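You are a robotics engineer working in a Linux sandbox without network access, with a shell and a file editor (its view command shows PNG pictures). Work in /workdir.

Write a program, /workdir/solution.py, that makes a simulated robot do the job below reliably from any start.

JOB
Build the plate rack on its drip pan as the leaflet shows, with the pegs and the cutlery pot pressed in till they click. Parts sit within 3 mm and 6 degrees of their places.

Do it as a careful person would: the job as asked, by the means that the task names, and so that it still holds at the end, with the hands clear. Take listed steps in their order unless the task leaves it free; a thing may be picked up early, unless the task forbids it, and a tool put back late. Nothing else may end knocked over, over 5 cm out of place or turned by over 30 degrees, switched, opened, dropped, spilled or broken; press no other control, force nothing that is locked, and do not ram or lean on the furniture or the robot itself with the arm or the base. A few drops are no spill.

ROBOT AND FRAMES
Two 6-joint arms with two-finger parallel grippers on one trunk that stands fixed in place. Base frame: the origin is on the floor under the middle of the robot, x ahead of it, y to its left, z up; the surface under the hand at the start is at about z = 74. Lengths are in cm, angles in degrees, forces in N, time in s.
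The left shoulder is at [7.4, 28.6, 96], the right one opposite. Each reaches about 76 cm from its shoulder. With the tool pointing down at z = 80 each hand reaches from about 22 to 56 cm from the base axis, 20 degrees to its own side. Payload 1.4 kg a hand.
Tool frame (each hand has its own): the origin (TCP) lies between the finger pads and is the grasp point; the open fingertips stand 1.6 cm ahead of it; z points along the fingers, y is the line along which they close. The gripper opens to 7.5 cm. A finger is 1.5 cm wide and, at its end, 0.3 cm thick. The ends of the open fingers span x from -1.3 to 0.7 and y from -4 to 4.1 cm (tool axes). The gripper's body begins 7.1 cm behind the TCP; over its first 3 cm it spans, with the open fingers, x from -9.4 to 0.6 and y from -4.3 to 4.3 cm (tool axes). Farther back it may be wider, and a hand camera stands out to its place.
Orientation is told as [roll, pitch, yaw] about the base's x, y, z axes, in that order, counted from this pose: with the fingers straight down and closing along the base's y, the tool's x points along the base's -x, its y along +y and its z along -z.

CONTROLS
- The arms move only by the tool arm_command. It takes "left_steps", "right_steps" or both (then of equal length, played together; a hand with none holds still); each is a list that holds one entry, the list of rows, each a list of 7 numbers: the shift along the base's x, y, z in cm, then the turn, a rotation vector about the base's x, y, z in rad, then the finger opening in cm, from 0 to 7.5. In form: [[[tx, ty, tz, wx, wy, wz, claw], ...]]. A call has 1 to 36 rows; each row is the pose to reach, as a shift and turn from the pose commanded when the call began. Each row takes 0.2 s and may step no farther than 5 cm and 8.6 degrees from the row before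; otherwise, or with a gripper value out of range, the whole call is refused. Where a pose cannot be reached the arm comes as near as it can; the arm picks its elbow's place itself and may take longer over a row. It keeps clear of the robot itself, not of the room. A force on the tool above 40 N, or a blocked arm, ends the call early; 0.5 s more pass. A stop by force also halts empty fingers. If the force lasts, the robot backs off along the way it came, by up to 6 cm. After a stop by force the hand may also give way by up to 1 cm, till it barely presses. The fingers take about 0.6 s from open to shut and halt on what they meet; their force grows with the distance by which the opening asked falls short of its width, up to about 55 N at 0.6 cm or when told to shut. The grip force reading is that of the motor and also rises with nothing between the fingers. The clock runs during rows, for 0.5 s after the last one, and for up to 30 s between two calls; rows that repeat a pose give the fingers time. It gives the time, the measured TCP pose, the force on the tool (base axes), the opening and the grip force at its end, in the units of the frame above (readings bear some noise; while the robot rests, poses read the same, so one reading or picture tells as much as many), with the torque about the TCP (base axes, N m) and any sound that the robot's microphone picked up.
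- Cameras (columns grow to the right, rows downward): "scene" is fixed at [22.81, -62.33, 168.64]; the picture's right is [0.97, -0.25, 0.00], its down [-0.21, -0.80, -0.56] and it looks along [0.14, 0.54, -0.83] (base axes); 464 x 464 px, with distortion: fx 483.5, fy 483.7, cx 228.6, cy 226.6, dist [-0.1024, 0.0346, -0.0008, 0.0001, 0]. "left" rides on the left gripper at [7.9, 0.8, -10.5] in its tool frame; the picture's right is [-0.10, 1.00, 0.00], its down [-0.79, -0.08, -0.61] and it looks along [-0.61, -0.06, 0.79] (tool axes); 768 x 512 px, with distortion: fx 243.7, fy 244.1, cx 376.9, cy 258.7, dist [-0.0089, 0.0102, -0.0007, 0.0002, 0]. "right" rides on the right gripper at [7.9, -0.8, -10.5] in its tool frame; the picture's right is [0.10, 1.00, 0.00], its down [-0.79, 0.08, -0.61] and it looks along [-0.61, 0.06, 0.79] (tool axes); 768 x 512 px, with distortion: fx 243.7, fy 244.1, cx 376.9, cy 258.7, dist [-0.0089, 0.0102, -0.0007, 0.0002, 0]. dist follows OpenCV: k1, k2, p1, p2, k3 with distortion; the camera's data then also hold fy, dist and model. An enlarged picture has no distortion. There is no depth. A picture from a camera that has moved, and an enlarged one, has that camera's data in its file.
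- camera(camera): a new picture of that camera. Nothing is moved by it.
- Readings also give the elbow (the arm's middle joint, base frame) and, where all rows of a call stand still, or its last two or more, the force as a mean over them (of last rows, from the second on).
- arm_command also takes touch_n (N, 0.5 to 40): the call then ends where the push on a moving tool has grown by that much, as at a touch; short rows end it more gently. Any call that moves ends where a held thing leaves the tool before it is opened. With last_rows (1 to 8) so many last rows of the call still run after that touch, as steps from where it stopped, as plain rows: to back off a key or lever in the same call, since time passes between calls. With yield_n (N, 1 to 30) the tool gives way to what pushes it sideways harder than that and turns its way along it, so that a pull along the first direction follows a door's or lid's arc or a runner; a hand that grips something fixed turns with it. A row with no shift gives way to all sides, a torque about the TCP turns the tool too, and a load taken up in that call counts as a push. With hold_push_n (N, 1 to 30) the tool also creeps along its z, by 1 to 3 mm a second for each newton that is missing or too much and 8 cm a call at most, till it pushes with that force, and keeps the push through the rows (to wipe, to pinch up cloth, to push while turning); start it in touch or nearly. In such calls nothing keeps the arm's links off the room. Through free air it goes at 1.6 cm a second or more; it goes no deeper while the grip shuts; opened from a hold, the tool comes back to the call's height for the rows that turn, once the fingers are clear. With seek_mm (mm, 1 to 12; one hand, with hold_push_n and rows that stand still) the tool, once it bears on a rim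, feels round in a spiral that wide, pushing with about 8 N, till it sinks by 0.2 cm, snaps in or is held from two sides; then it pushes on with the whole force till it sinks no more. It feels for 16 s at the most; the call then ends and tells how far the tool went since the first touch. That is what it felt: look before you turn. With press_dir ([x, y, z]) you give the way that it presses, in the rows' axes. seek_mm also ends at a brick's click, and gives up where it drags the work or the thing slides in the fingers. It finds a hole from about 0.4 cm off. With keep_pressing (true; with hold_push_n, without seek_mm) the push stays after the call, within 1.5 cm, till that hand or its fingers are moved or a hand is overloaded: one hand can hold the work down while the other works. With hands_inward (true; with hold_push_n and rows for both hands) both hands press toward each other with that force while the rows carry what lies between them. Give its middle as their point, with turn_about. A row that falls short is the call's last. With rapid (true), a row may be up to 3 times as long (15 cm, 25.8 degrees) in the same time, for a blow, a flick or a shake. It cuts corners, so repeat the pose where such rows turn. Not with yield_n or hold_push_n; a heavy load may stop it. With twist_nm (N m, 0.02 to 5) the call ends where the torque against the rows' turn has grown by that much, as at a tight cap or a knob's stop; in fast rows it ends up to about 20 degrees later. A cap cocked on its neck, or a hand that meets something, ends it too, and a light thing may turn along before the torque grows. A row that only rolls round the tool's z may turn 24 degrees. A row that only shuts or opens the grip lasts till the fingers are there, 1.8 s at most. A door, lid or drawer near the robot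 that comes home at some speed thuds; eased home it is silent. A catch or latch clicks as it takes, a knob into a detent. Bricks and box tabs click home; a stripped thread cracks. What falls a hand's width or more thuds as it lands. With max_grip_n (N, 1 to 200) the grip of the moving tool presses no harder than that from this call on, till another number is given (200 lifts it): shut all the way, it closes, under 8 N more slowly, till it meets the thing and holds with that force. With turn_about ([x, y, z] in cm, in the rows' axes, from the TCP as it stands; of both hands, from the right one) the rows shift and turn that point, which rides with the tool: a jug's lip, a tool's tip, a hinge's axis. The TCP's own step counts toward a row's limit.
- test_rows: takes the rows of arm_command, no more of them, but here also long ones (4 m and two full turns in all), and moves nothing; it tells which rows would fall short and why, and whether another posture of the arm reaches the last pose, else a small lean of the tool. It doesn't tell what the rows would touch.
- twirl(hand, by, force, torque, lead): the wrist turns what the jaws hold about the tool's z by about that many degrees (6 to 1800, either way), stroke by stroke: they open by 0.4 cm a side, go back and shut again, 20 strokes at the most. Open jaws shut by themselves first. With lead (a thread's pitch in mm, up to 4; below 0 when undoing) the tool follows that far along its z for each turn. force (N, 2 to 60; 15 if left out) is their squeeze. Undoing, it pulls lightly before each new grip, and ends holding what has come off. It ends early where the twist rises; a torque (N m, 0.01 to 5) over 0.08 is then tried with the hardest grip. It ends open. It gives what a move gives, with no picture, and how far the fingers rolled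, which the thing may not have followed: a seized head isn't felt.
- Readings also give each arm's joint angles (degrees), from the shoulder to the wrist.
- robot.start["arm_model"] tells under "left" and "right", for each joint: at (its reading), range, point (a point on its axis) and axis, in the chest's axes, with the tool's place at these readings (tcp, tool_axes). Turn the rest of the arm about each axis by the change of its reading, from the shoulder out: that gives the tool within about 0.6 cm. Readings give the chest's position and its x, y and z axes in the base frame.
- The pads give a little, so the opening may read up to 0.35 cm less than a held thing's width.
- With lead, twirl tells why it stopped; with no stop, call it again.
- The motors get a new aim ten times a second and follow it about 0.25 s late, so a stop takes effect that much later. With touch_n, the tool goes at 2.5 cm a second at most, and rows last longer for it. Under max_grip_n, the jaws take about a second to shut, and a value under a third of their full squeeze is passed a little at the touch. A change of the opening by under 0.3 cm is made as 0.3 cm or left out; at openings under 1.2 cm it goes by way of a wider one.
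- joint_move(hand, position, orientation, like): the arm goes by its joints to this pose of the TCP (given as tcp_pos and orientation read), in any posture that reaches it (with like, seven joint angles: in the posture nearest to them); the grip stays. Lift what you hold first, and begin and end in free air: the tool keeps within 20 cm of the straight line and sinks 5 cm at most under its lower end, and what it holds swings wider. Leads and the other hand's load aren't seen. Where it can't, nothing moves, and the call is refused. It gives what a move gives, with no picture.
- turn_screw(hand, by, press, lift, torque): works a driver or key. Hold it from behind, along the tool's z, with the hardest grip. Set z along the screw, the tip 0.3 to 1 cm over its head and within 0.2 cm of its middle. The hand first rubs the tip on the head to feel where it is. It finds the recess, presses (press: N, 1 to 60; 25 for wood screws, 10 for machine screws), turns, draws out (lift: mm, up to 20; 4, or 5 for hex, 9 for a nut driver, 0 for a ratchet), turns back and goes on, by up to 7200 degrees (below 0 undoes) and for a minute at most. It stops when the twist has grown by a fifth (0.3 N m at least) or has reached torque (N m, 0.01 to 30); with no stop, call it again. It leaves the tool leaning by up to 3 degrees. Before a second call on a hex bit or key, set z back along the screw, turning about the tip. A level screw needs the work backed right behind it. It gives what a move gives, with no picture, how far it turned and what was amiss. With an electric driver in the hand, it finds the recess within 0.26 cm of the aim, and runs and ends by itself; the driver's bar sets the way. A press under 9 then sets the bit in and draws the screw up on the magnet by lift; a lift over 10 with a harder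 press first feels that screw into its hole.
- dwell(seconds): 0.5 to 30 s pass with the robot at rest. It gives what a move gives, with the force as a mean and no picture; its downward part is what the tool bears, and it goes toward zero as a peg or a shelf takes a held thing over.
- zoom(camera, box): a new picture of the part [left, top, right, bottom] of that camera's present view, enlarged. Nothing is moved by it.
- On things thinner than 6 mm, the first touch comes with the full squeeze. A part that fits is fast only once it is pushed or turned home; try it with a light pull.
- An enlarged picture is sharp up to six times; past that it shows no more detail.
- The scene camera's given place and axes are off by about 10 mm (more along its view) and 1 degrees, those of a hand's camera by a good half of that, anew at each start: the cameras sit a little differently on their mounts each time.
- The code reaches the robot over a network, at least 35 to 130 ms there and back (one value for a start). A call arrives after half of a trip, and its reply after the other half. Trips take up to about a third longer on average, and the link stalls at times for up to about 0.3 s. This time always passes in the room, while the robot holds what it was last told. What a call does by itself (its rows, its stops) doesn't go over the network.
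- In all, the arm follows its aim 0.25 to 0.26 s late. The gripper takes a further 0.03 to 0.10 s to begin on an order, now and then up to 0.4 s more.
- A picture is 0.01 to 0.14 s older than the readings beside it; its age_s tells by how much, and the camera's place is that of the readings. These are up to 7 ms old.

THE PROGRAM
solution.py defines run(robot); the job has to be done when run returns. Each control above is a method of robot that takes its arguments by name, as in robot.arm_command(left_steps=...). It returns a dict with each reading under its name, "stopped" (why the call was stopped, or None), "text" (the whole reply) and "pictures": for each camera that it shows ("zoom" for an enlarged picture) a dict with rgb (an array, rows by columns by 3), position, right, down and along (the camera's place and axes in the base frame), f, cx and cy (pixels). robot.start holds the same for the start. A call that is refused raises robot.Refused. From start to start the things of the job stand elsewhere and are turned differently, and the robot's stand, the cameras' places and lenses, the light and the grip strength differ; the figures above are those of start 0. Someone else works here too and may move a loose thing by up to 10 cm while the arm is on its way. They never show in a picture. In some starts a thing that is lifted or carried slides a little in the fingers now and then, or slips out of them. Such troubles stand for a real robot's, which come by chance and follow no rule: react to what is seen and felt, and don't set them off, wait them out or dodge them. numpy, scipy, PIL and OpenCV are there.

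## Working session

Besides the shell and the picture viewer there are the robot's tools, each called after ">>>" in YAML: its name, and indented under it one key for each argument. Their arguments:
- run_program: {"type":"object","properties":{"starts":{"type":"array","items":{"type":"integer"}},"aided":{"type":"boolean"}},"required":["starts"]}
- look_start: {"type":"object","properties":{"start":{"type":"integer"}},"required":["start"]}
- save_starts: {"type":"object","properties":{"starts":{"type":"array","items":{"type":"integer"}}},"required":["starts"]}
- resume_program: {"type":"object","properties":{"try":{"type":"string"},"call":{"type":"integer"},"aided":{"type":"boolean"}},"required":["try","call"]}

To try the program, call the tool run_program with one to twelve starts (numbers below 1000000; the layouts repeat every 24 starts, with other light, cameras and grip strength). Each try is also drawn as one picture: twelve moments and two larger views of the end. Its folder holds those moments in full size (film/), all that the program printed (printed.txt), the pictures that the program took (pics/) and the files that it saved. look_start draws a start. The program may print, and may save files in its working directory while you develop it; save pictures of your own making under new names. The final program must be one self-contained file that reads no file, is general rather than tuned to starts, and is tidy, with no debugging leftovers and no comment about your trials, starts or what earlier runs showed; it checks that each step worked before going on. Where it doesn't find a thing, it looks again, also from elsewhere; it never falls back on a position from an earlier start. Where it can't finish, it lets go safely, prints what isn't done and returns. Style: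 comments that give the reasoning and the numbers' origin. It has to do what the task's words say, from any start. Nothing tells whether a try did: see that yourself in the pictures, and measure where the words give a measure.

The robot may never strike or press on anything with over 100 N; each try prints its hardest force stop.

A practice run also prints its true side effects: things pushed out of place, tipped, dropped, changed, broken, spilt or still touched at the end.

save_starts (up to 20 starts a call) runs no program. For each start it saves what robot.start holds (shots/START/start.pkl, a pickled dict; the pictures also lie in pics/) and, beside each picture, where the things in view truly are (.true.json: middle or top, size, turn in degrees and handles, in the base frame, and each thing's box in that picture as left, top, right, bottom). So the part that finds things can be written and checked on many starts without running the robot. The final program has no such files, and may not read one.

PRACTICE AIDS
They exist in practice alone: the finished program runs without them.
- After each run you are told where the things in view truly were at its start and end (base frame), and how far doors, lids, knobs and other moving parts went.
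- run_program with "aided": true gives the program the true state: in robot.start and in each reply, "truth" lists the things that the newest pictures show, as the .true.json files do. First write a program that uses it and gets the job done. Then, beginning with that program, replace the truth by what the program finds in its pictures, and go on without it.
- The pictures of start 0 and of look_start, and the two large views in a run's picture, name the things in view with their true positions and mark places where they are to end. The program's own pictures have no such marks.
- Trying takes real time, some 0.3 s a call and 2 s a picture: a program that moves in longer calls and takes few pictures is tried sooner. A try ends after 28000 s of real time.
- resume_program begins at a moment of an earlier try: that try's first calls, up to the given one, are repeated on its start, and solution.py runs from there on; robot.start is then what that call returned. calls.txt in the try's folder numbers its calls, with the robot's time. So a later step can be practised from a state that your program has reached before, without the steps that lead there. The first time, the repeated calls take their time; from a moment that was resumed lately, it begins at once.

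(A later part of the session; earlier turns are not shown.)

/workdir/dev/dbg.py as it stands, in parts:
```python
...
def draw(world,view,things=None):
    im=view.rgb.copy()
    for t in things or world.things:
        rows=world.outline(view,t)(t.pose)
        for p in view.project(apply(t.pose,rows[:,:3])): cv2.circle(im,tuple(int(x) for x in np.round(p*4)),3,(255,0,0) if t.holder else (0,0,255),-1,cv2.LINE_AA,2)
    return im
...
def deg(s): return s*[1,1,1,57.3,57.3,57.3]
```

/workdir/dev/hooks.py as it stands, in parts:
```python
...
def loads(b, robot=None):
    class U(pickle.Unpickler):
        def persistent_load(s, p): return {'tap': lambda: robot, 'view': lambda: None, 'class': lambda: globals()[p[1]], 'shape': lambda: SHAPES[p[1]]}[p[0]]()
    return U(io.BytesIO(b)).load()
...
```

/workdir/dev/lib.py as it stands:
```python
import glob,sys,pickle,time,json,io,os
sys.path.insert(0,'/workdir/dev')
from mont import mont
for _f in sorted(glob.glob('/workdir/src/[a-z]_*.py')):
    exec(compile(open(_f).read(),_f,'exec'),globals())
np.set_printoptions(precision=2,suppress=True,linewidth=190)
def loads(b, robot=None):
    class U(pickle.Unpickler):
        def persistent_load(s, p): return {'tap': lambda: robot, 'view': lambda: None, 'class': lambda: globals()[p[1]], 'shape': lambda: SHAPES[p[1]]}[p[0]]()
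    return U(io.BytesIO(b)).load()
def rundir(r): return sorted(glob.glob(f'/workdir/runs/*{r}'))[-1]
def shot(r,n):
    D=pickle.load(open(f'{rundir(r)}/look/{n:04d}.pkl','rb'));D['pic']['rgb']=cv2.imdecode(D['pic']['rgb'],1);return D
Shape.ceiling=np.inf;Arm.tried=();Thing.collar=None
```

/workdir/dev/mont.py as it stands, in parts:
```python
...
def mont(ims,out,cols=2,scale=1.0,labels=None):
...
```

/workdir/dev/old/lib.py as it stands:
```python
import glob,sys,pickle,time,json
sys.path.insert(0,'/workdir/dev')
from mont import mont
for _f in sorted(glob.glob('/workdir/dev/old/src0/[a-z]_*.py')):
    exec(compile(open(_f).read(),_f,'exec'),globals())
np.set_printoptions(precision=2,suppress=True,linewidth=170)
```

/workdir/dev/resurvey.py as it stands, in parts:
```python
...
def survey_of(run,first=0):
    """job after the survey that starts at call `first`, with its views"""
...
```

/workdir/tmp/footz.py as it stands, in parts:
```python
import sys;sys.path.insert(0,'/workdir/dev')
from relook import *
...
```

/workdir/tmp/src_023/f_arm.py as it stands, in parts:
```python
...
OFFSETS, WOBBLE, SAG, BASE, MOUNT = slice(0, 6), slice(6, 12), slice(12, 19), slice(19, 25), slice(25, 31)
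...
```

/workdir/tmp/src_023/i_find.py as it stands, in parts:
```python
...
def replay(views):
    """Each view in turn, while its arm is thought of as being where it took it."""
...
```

View /workdir/tmp/a.png

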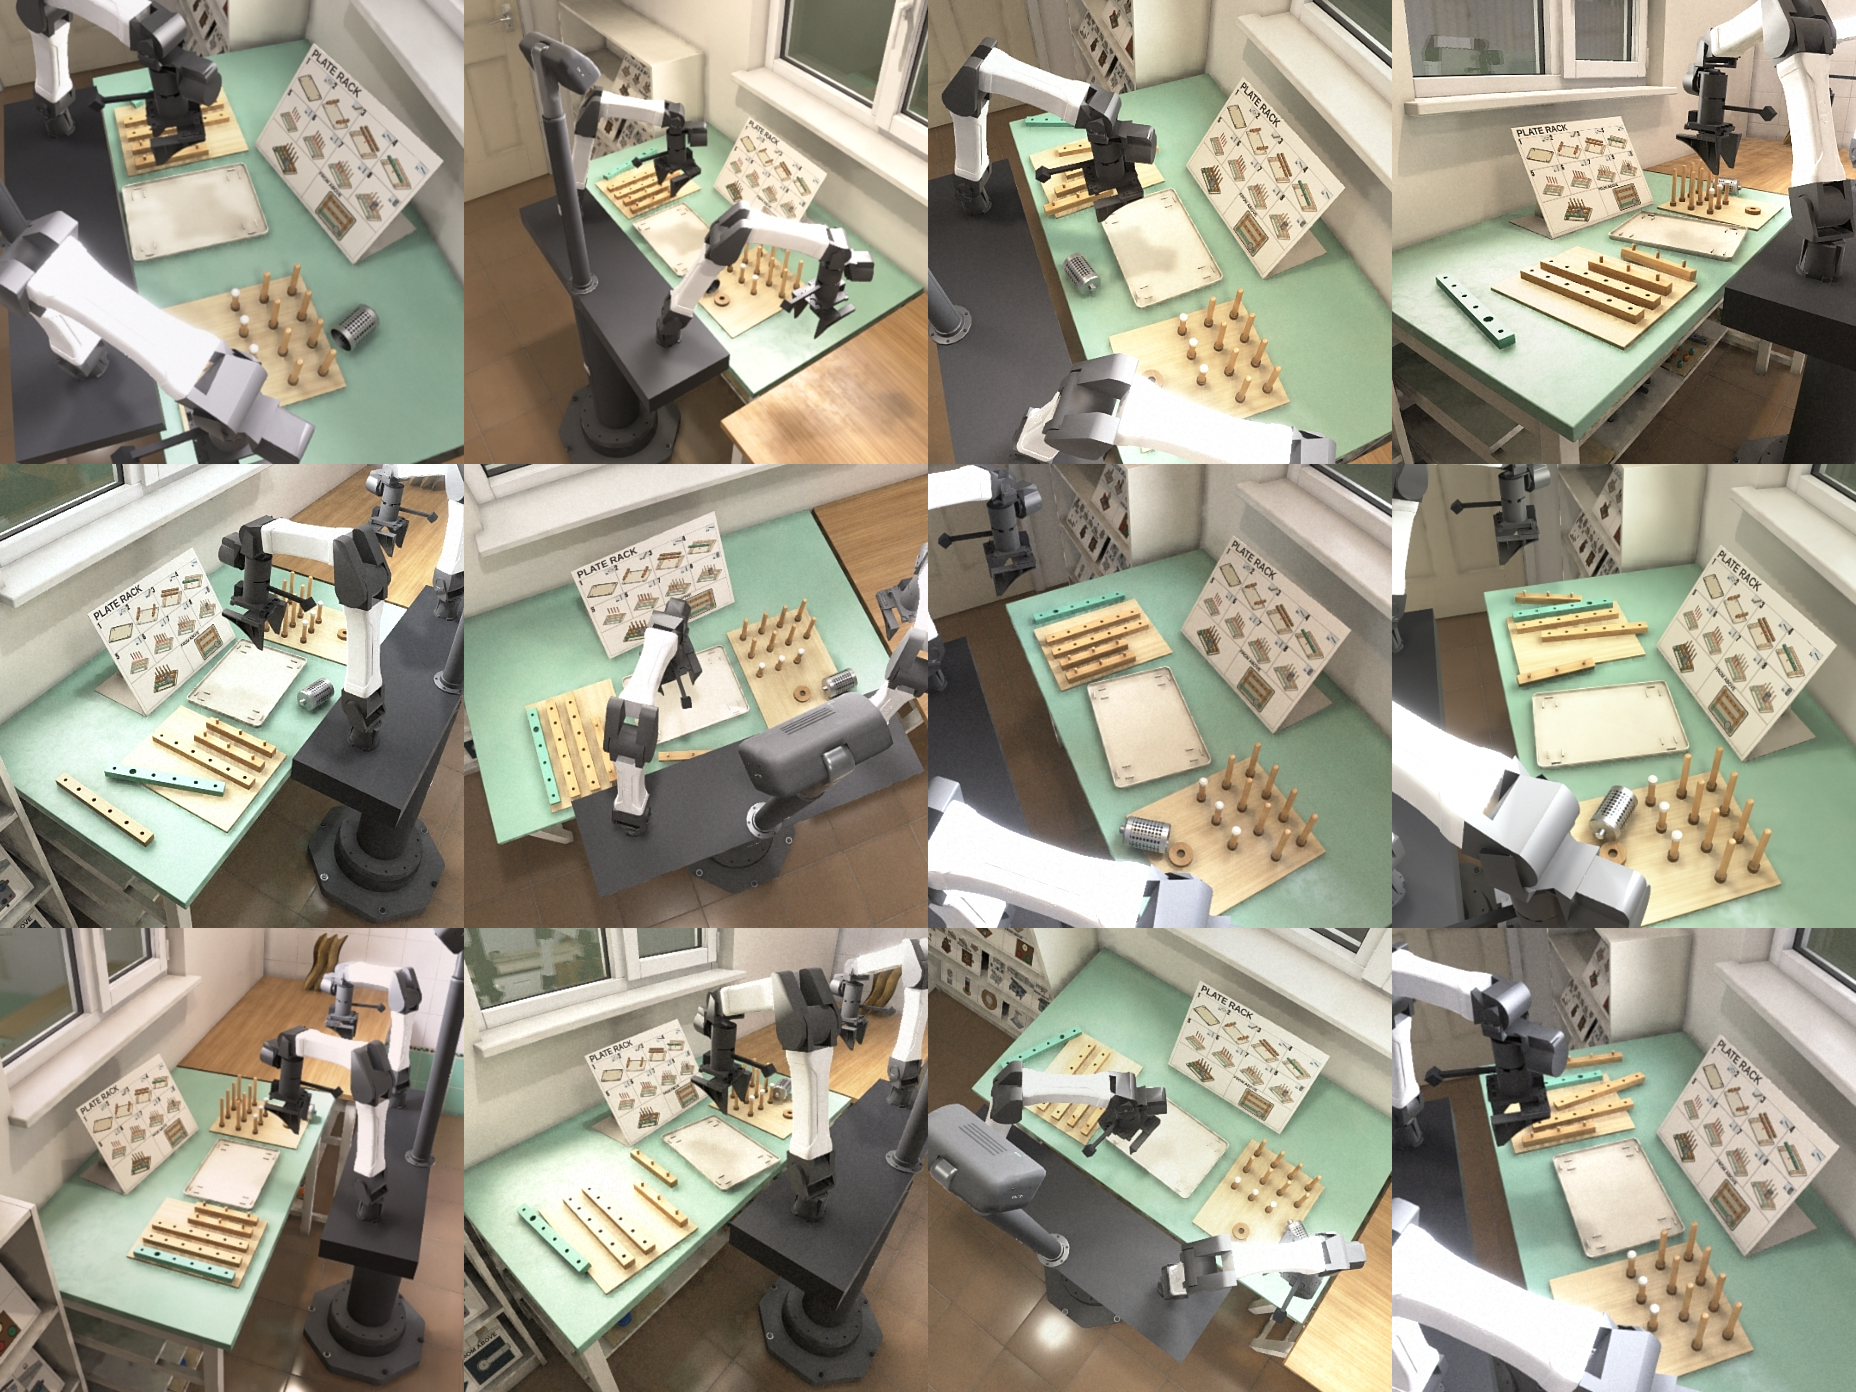

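```bash
cd /workdir && cat dev/dbg.py | head -40; cat > tmp/sv35.py <<'EOF'
import sys;sys.path.insert(0,'/workdir/dev')
from resurvey import *
run=sys.argv[1]
job,views,truth=survey_of(run,0)
post=loads(open(sorted(glob.glob(rundir(run)+'/snap/*_fetch.pkl'))[0],'rb').read())
for v in views: v.arm=post.arms[v.arm.side=='right']
for a in post.arms: print(a.side,'off',np.degrees(a.errors[OFFSETS]),'sag',np.degrees(a.errors[SAG]),'base',deg(a.errors[BASE]),'mount',deg(a.errors[MOUNT]))
ims=[draw(post.world,v) for v in replay(views)];mont(ims[:12],'/workdir/tmp/a.png',3,.62,[v.n for v in views])
EOF
python tmp/sv35.py 023_start35
```

```text
from lib import *
def draw(world,view,things=None):
    im=view.rgb.copy()
    for t in things or world.things:
        rows=world.outline(view,t)(t.pose)
        for p in view.project(apply(t.pose,rows[:,:3])): cv2.circle(im,tuple(int(x) for x in np.round(p*4)),3,(255,0,0) if t.holder else (0,0,255),-1,cv2.LINE_AA,2)
    return im
def truth_things(truth):
    out=[];pegs=[]
    for t in truth:
        n=t['name'];c=np.array(t['centre']);k={'drip pan':'pan','rack foot':'foot'}.get(n,n)
        if 'peg' in k: pegs.append((k,c,t['yaw']));continue
        h={'pan':.7,'foot':1.85}.get(k,.9)
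        out.append((k,pose(c-[0,0,h],yawed(t['yaw']+(90 if k=='foot' else 0))),t['tilt']))
    L=np.array([c for k,c,_ in pegs if k=='long peg'])
    if len(L)==8:
        u=np.linalg.svd(L[:,:2]-L[:,:2].mean(0))[2][0];u=u*-np.sign(u[1]);R=yawed(yaw_of(u))
        out.append(('stand',pose(np.r_[L[:,:2].mean(0),74]-R@[0,9.375,0],R),0))
    return out
def deg(s): return s*[1,1,1,57.3,57.3,57.3]
left off [-0.39  0.11  1.12  0.46  1.27  3.27] sag [-0.08  0.2   0.28  0.42  0.13  0.26  0.  ] base [ 1.73  0.38  1.08 -0.07 -1.09  0.  ] mount [ 0.14 -0.45  0.24 -0.    0.8  -0.05]
right off [-0.25  0.1  -0.05  0.57  0.48  2.32] sag [ 0.05  0.1  -0.06  0.14  0.18  0.05 -0.  ] base [ 1.77  0.4  -0.13 -0.12 -0.78  0.  ] mount [-0.6  -0.25 -0.07 -0.25 -0.48 -0.06]
```

View /workdir/tmp/a.png

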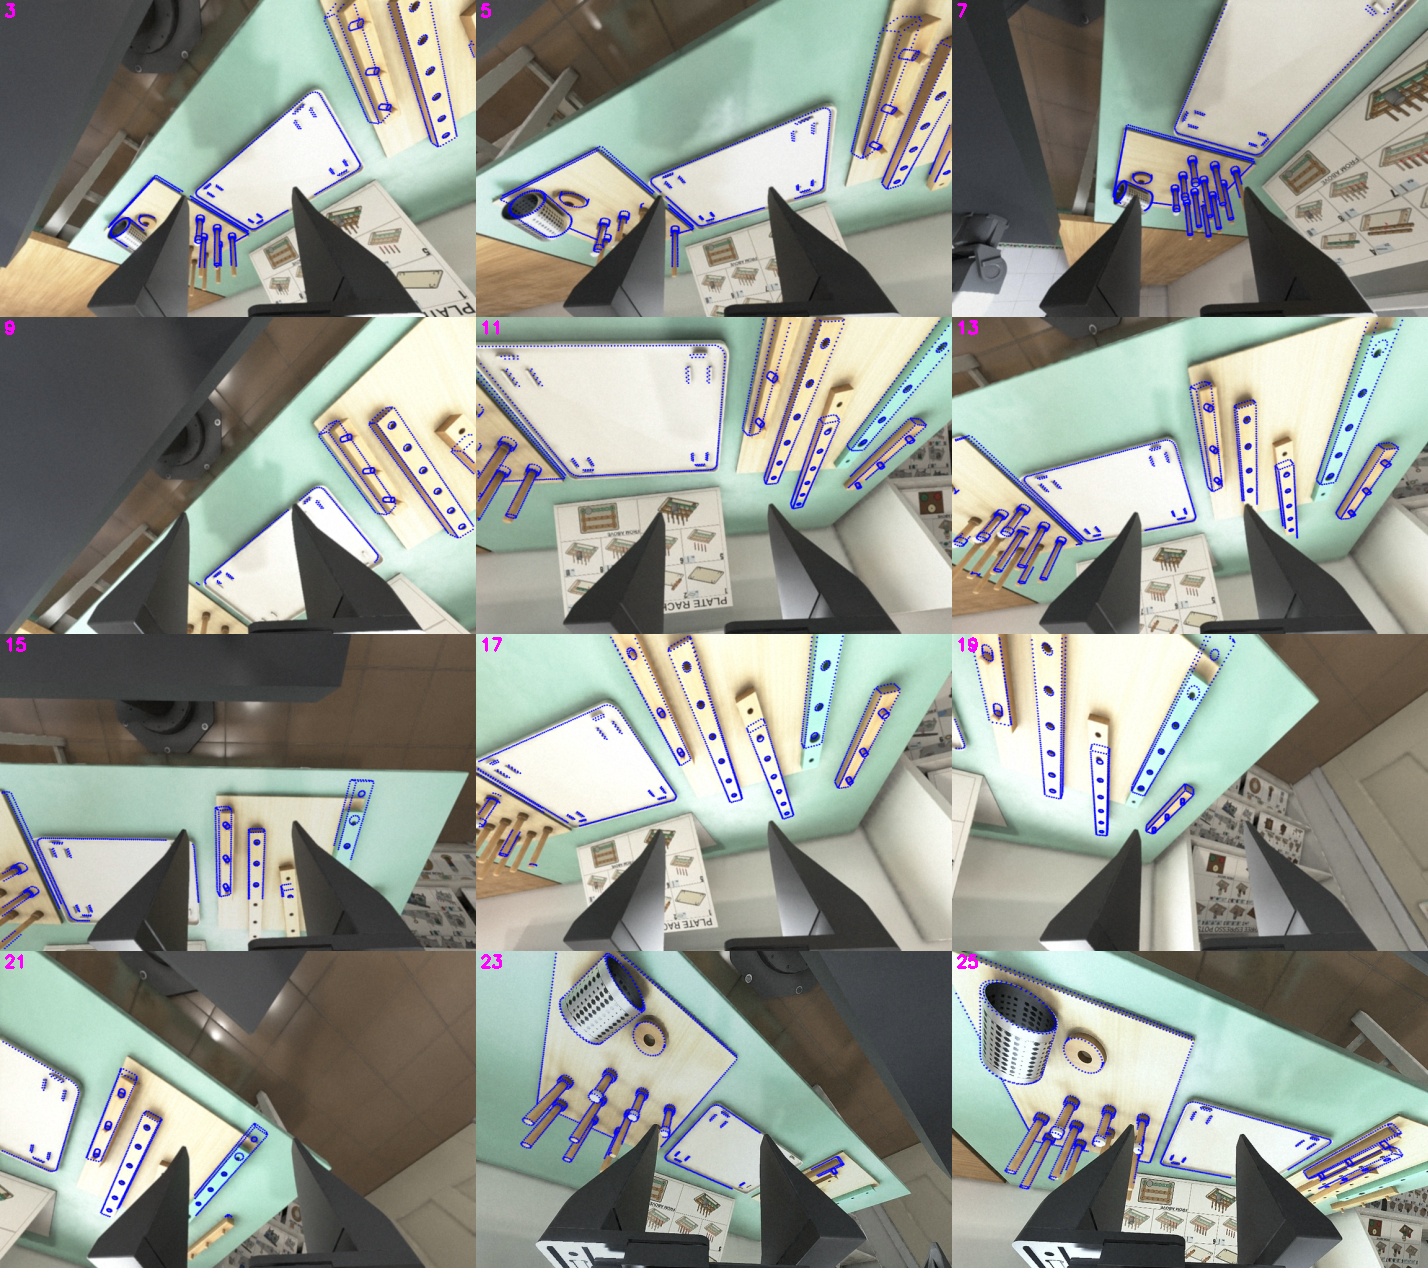

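```bash
cd /workdir && N=12 python dev/resurvey.py 023_start28 69 2>&1 | cut -c1-220 | head -30
```

```text
    cand 0.40 [70.43 19.8  74.34] 83 94r+60/53:2.03 77l+36/45:0.25 81l-32/33:0.24 79l+37/44:0.50 71l-31/45:0.66 92r+53/61:0.27 90r+64/64:0.51 75l+72/72:0.32 83l-30/29:0.47 73l-2/2:0.15 85l-22/34:0.33
    cand 0.32 [72.8  19.86 74.17] 88 94r+51/36:0.13 77l-32/36:0.36 81l-31/11:1.32 79l+33/40:0.70
    cand 0.36 [72.32 13.27 74.67] 89 77l+45/46:0.55 81l-27/28:0.78 79l+39/43:0.24 94r+37/34:0.95
    cand 0.36 [72.61 15.58 74.47] 88 77l+41/40:0.76 81l-30/40:0.63 79l-30/29:0.19 71l+37/54:0.84
    cand 0.38 [70.11 19.44 74.44] 85 94r+61/55:1.65 77l+36/45:0.57 81l-30/19:0.90 79l+34/41:0.40
    cand 0.41 [70.8  13.96 73.58] 85 77l+48/49:1.29 81l+34/38:0.57 79l+45/48:0.88 94r+34/40:0.05 71l+38/54:0.64 92r-30/23:0.26 90r-15/0:0.61 75l-39/26:0.21 73l-15/15:0.56 85l-0/0:0.00
    cand 0.44 [70.32 13.95 74.08] 86 77l+48/52:1.85 81l+35/40:0.58 79l+47/49:0.73 71l+38/52:0.73 94r+36/41:0.44 92r-34/28:0.23 90r-22/0:0.49 98r+39/39:0.50 75l-42/32:0.15 73l-16/16:0.64 85l-0/0:0.00
foot True [70.32 13.95 74.08] 
truth pan [44.7 15.5 74. ] -85
truth foot [43.6  27.5  74.35] 5
truth foot [43.1  43.5  74.75] 0
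truth plain rail [37.9 46.9 74.8] 1
truth plain rail [47.8 70.3 74. ] -2
truth green rail [41.2 56.9 74.8] 22
truth stand [ 41.31 -17.42  74.  ] -85
left off [-0.15  0.21  0.52 -1.75  1.33 -1.53] sag [ 0.03 -0.02  0.26  0.26  0.13  0.13 -0.02] base [-0.2  -0.09 -0.11  0.09 -0.85  0.  ] mount [-0.86  0.07  0.52 -0.24  0.1   0.33]
right off [ 0.02  0.19 -0.42 -1.44  0.22  0.83] sag [ 0.02  0.21  0.02  0.05  0.1  -0.   -0.  ] base [ 0.13  0.17 -0.02 -0.25 -1.02  0.  ] mount [ 0.47 -0.04 -0.68 -0.43  0.58 -0.37]
```

```bash
cd /workdir && for s in 30 33 34 50; do echo == $s; grep -n -B7 -A3 "STOP/SOUND stopped" runs/023_start$s/log.txt | grep -v steer | cut -c1-170; grep -n "thud" runs/023_start$s/log.txt | cut -c1-150; done
```

```text
== 30
137-  [140] look l RK+60/52:0.23 pl+81/79:0.05 fo+80/70:0.08 pa+66/66:0.06 gr+80/77:0.08 pl+78/87:0.05
138-  [142] look l RK+47/50:0.15 pa+62/59:0.04 gr+82/85:0.12 pl+80/90:0.02
140-  [146] look l RK+54/58:0.09 pl+79/79:0.06 fo+61/61:0.04 pa+68/67:0.04 gr+82/81:0.09 pl*+80/92:0.11
141-   pick -> None inhand [ 0.08  0.04  0.03  0.14 -0.37  0.08] w 2.72 
142-   fetch -> plain rail  
143-[146] t207 fit middle rail plain rail
144:  [147] STOP/SOUND stopped in row 7 (left hand): the held thing left the tool; the commanded pose is now the measured one []
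145-[147] t209 recover the left arm stopped: stopped in row 7 (left hand): the held thing left the tool; the commanded pose is now the measured one
146-[147] t209 lose plain rail
147-[149] t212 survey
== 33
206-  [193] look r RK+70/75:0.20 pa+71/79:0.14 st+72/61:0.14 lo+79/58:0.03
207-  [195] look r st+72/60:0.03 lo+84/59:0.01
209-  [199] look r st+69/54:0.04 lo*+84/80:0.05
210-   pick -> None inhand [-0.03  0.13  0.1   0.38 -0.43 -0.19] w 1.14 
211-   fetch -> long peg  cpu 6
212-[199] t289 fit long peg in hole 3 of the back rail long peg
213:  [200] STOP/SOUND stopped in row 6 (right hand): the held thing left the tool; the commanded pose is now the measured one []
214-[200] t292 recover the right arm stopped: stopped in row 6 (right hand): the held thing left the tool; the commanded pose is now the measured one
215-[200] t292 lose long peg
216-[201] t293 survey
== 34
90-  [100] look l RK+57/58:0.10 fo+71/68:0.03 pa+63/65:0.05 gr+64/44:0.05 pl+88/86:0.06 pl+78/83:0.01 fo+63/67:0.05
92-  [104] look l RK+59/61:0.12 fo+72/68:0.08 pa+65/67:0.02 st+81/81:0.01 gr+79/79:0.03 pl+80/85:0.02 pl+84/88:0.00 fo*+75/73:0.17
93-   pick -> None inhand [ 0.02 -0.01  0.01 -1.86  0.24 -0.17] w 2.32 
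94-   fetch -> foot  
95-[104] t155 fit right foot foot
96:  [105] STOP/SOUND stopped in row 4 (left hand): the held thing left the tool; the commanded pose is now the measured one []
97-[105] t158 recover the left arm stopped: stopped in row 4 (left hand): the held thing left the tool; the commanded pose is now the measured one
98-[105] t158 lose foot
99-[107] t160 survey
== 50
60-  [65] look l RK+59/64:0.11 fo+67/68:0.08 pa+67/73:0.07 gr+81/82:0.05 pl+77/84:0.02 pl+75/73:0.01 fo+60/60:0.07
61-  [67] look l RK+56/65:0.06 fo+63/64:0.10 pa+71/71:0.02 gr+81/81:0.06 pl+84/89:0.01 pl+77/82:0.03 fo+67/64:0.07
63-  [71] look l RK+61/66:0.08 fo+72/73:0.05 pa+69/73:0.04 gr+81/82:0.02 pl+81/84:0.03 pl+72/82:0.01 fo*+73/70:0.06
64-   pick -> None inhand [-0.08  0.   -0.13  0.46  0.38  0.15] w 2.33 
65-   fetch -> foot  
66-[71] t112 fit right foot foot
67:  [72] STOP/SOUND stopped in row 5 (left hand): the held thing left the tool; the commanded pose is now the measured one []
68-[72] t115 recover the left arm stopped: stopped in row 5 (left hand): the held thing left the tool; the commanded pose is now the measured one
69-[72] t115 lose foot
70-[74] t118 survey
--
862-[787] t1009 pick right pot [0.  0.  2.2]z[0.97 0.   0.26]
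863-  [790] look r RK+76/77:0.18 gr+81/74:0.05 pl+77/82:0.02 pl+79/79:0.03 fo+47/47:0.04 pa+75/79:0.02 po+64/35:0.04
864-  [792] look r RK+79/78:0.12 pa+79/79:0.04 po+61/33:0.07
866-  [796] look r RK+76/77:0.09 gr+82/82:0.00 pa+75/79:0.02 po*+64/54:0.24
867-   pick -> None inhand [-0.15 -0.01 -0.07 -0.61  0.19  0.11] w 5.72 
868-[796] t1024 pass_over pot [ 38.  -4. 102.]z[ 0.52  0.74 -0.42] [0.  0.  6.6]z[-0.04 -0.25 -0.97]
869:  [797] STOP/SOUND stopped in row 7 (right hand): the held thing left the tool; the commanded pose is now the measured one []
870-[797] t1028 recover the right arm stopped: stopped in row 7 (right hand): the held thing left the tool; the commanded pose is now the measured one
871-[797] t1028 lose pot
872-  [798] STOP/SOUND None ['heard: thud, thud']
872:  [798] STOP/SOUND None ['heard: thud, thud']
```

```bash
cd /workdir && grep -E "find|survey|lose|recover|choose" runs/023_start33/log.txt | sed -n '22,75p' | cut -c1-150; ls runs/023_start33/look | grep jpg | tr '\n' ' ' | tail -c 500; python - <<'EOF'
import cv2,numpy as np
a=cv2.imread('/workdir/runs/023_start33/film.png');b=cv2.imread('/workdir/runs/023_start50/film.png')
cv2.imwrite('/workdir/tmp/a.png',np.vstack([a[600:],b[400:]]))
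EOF
```

```text
   choose -> (left long peg [0.  0.  7.5]z[ 0.41  0.49 -0.77])  cpu 6
[190] t271 choose long peg in hole 3 of the back rail
   choose -> (right long peg [0.  0.  7.5]z[-0.12  0.71 -0.69])  cpu 5
[200] t292 recover the right arm stopped: stopped in row 6 (right hand): the held thing left the tool; the commanded pose is now the measured one
[200] t292 lose long peg
[201] t293 survey
   survey -> ..  cpu 7
  find long peg True [67.2 17.5 75.6]z[0.3  0.95 0.08] yaw 71 cpu 5
[239] t348 choose long peg in hole 3 of the back rail
   choose -> (left long peg [0.  0.  7.5]z[ 0.46  0.55 -0.69])  
[273] t405 choose long peg in hole 2 of the back rail
   choose -> (right long peg [0.  0.  7.5]z[-0.22  0.6  -0.77])  
[325] t468 choose long peg in hole 1 of the back rail
   choose -> (right long peg [0.  0.  7.5]z[ 0.    0.64 -0.77])  
[373] t530 choose long peg in hole 4 of the middle rail
   choose -> (right long peg [0.  0.  7.5]z[-0.22  0.6  -0.77])  
[411] t579 choose long peg in hole 3 of the middle rail
   choose -> (right long peg [0.  0.  7.5]z[-0.09  0.54 -0.84])  
[452] t631 choose long peg in hole 2 of the middle rail
   choose -> (right long peg [0.  0.  7.5]z[ 0.    0.42 -0.91])  
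[483] t675 choose long peg in hole 1 of the middle rail
[483] t675 recover no hand can bring a long peg to its place
[484] t677 choose long peg in hole 1 of the middle rail
[484] t677 recover no hand can bring a long peg to its place
[484] t677 choose long peg in hole 1 of the middle rail
[484] t677 recover no hand can bring a long peg to its place
[484] t677 choose long peg in hole 1 of the middle rail
[484] t677 recover no hand can bring a long peg to its place
[484] t677 choose long peg in hole 1 of the middle rail
[484] t677 recover no hand can bring a long peg to its place
[484] t677 choose long peg in hole 1 of the middle rail
[484] t677 recover no hand can bring a long peg to its place
[484] t677 choose long peg in hole 1 of the middle rail
[484] t677 recover no hand can bring a long peg to its place
.jpg 0362.jpg 0363.jpg 0365.jpg 0366.jpg 0368.jpg 0369.jpg 0376.jpg 0378.jpg 0382.jpg 0384.jpg 0386.jpg 0388.jpg 0389.jpg 0391.jpg 0392.jpg 0394.jpg 0395.jpg 0400.jpg 0401.jpg 0403.jpg 0404.jpg 0406.jpg 0407.jpg 0414.jpg 0416.jpg 0420.jpg 0422.jpg 0424.jpg 0426.jpg 0427.jpg 0429.jpg 0430.jpg 0432.jpg 0433.jpg 0435.jpg 0436.jpg 0441.jpg 0442.jpg 0444.jpg 0445.jpg 0447.jpg 0448.jpg 0455.jpg 0457.jpg 0461.jpg 0463.jpg 0465.jpg 0467.jpg 0468.jpg 0470.jpg 0471.jpg 0475.jpg 0476.jpg 0478.jpg 0479.jpg 
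```

View /workdir/tmp/a.png

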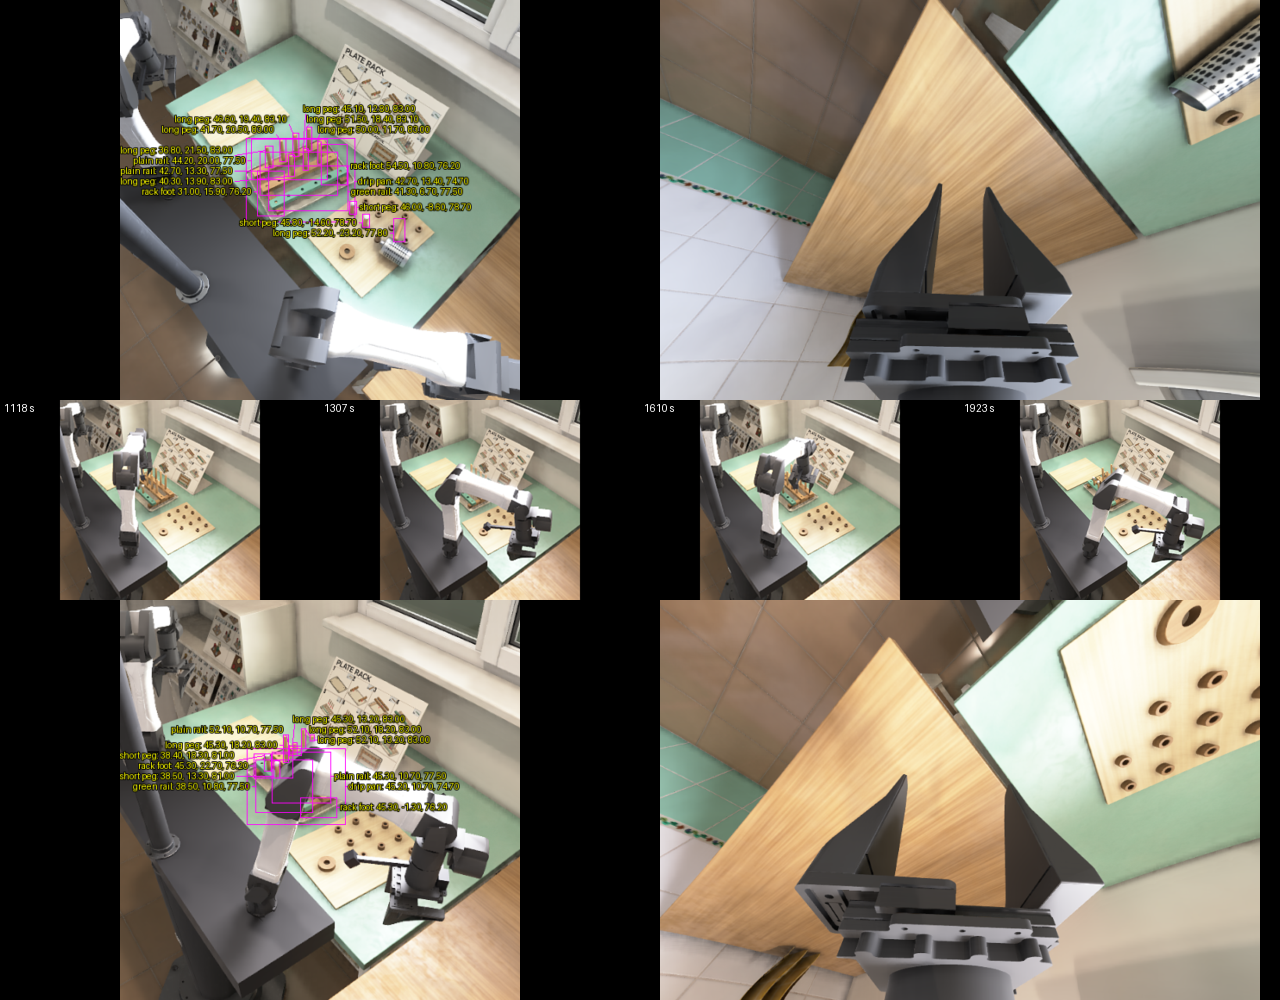

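```bash
cd /workdir && for s in 27 32 48 30 31; do echo == $s; awk '/ fit /{name=$0} /back_off|press -> False|recover/{c[name]++} END{for(k in c) print c[k], k}' runs/023_start$s/log.txt | cut -c1-100; done; grep -n "press ->\|back_off\|lower ->" runs/023_start27/log.txt | cut -c1-110 | tail -52
```

```text
== 27
1 [130] t178 fit middle rail plain rail
11 [592] t747 fit short peg in hole 2 of the front rail short peg
2 [243] t333 fit long peg in hole 3 of the back rail long peg
1 [437] t560 fit long peg in hole 3 of the middle rail long peg
== 32
1 [415] t569 fit long peg in hole 3 of the middle rail long peg
11 [590] t777 fit short peg in hole 3 of the front rail short peg
== 48
3    fit -> None [[0.0, -0.01, 0.03], [0.0, 0.0, 0.02]] tilt 0.0 F  
1    fit -> None [[-0.08, -0.0, -0.01], [-0.06, -0.0, -0.01]] tilt 0.7 F  
1    fit -> None [[-0.05, 0.03, 0.03]] tilt 0.2 F  cpu 5
== 30
1 [314] t447 fit long peg in hole 3 of the back rail long peg
1 [146] t207 fit middle rail plain rail
== 31
1 [548] t715 fit short peg in hole 2 of the front rail short peg
1 [313] t417 fit long peg in hole 1 of the back rail long peg
1 [78] t118 fit right foot foot
51:   lower -> True [[0.16, -0.16, -0.08], [0.14, -0.17, -0.13]] tilt 0.2 F [-4.2  2.9 10.5] 
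80:   lower -> True [[-0.01, -0.03, -0.04], [0.02, -0.02, -0.08]] tilt 0.2 F [-1.1  0.8  2.1] 
116:   lower -> True [[-0.05, 0.0, 0.14], [-0.04, -0.04, 0.11]] tilt 0.3 F [-2.6  1.3  8. ] 
148:   lower -> False [[0.03, 0.04, 1.26], [0.04, -0.05, 1.37]] tilt 0.2 F [-1.4 -0.3  3.1] 
150:   back_off -> None [[0.07, 0.01, 1.76], [0.09, -0.09, 2.09]] tilt 0.8 F [ 0.2 -0.5 -2.9] 
168:   lower -> True [[-0.01, -0.03, 0.08], [-0.02, 0.01, 0.05]] tilt 0.2 F [ 0.7 -0.8  9.3] 
202:   lower -> True [[0.07, 0.02, 0.08], [0.07, -0.01, 0.06]] tilt 0.0 F [-0.2 -0.4 13.1] 
234:   lower -> True [[0.05, 0.08, 0.47]] tilt 0.1 F [-0.8 -1.2  8.5] 
242:   press -> True [[0.12, 0.12, 0.06]] tilt 0.0 F [-4.2 -3.8  1.7] 
274:   lower -> True [[-0.16, -0.1, 1.02]] tilt 0.2 F [0.4 0.7 9.3] 
280:   press -> False [[-0.15, -0.06, 1.13]] tilt 0.6 F [-0.3 -0.1  3.9] 
282:   back_off -> None [[-0.17, -0.01, 1.67]] tilt 0.7 F [-3.2 -3.3 -1. ] 
303:   lower -> True [[0.02, 0.01, 0.75]] tilt 0.4 F [ 0.1 -0.2  5.6] 
314:   press -> True [[-0.08, -0.13, 0.0]] tilt 0.0 F [ 0.2  1.2 -0.6] 
355:   lower -> True [[0.05, 0.02, 0.47]] tilt 0.4 F [-2.2 -1.2  6.2] 
363:   press -> True [[0.09, -0.02, 0.03]] tilt 0.2 F [1.4 2.2 0.7] 
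397:   lower -> True [[0.0, 0.0, 0.64]] tilt 0.3 F [-0.6  0.3  4.8] 
408:   press -> True [[-0.01, -0.09, 0.07]] tilt 0.1 F [-0.6 -0.4 -0.2] 
451:   lower -> True [[0.06, 0.05, 0.5]] tilt 0.1 F [-0.9 -1.5  7.4] 
459:   press -> True [[0.11, 0.03, 0.03]] tilt 0.2 F [-4.3 -2.9 -0.3] 
490:   lower -> False [[0.08, -0.13, 1.17]] tilt 0.2 F [1.6 1.6 8.5] 
492:   back_off -> None [[0.26, 0.0, 1.82]] tilt 0.6 F [ 1.9  0.8 -0.7] 
511:   lower -> True [[0.03, -0.01, 0.48]] tilt 0.2 F [-0.1  0.9  9.2] 
522:   press -> True [[0.02, -0.05, 0.02]] tilt 0.2 F [-3.7 -1.5  0. ] 
551:   lower -> True [[0.02, 0.02, 0.29]] tilt 0.5 F [-0.6 -0.8  8.6] 
556:   press -> True [[0.05, 0.08, 0.14]] tilt 0.3 F [-0.8 -0.6  2.1] 
584:   lower -> True [[0.04, 0.05, 0.51]] tilt 0.4 F [-4.3 -3.4  7.5] 
595:   press -> True [[-0.01, 0.06, 0.04]] tilt 0.2 F [0.3 1.5 3.6] 
629:   lower -> True [[0.02, 0.0, 0.41]] tilt 0.2 F [-0.6  0.5 11.5] 
637:   press -> True [[0.03, -0.01, 0.05]] tilt 0.3 F [-2.4 -1.7 -0.3] 
667:   lower -> True [[0.03, 0.02, 0.42]] tilt 0.1 F [ 0.6 -0.7 10.2] 
691:   press -> False [[0.29, 0.24, 0.48]] tilt 0.8 F [ 1.7  2.1 10.2] cpu 5
715:   press -> False [[0.2, 0.26, 0.35]] tilt 0.8 F [1.4 1.  9.2] 
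739:   press -> False [[0.17, 0.17, -0.03]] tilt 0.8 F [-0.9 -0.3  8.6] 
763:   press -> False [[0.14, 0.13, -0.54]] tilt 0.3 F [-1.9 -0.6 -1.7] 
787:   press -> False [[0.15, 0.14, -0.12]] tilt 0.4 F [1.7 2.4 6.6] 
811:   press -> False [[0.15, 0.1, -0.38]] tilt 0.6 F [-2.8 -1.3  2.4] 
835:   press -> False [[0.57, 0.43, 0.04]] tilt 1.5 F [-1.2 -1.1  2.1] 
859:   press -> False [[0.51, 0.4, -0.0]] tilt 1.1 F [0.5 0.2 5.7] 
883:   press -> False [[0.45, 0.36, -0.05]] tilt 1.6 F [-0.3  0.6  4.5] 
907:   press -> False [[0.5, 0.35, -0.06]] tilt 0.8 F [1.9 2.3 8.2] 
931:   press -> False [[0.43, 0.38, 0.04]] tilt 1.7 F [1.1 0.4 1.2] 
972:   lower -> True [[0.01, 0.01, 0.56]] tilt 0.4 F [0.2 1.6 8.3] 
983:   press -> True [[-0.03, -0.02, 0.17]] tilt 0.1 F [-2.1 -1.6 -2.3] 
1033:   lower -> True [[0.07, -0.0, 0.11]] tilt 0.2 F [ 3.1 -0.9  8.4] 
1047:   press -> True [[0.1, -0.06, 0.19]] tilt 0.3 F [-2.2  0.6  2.6] 
```

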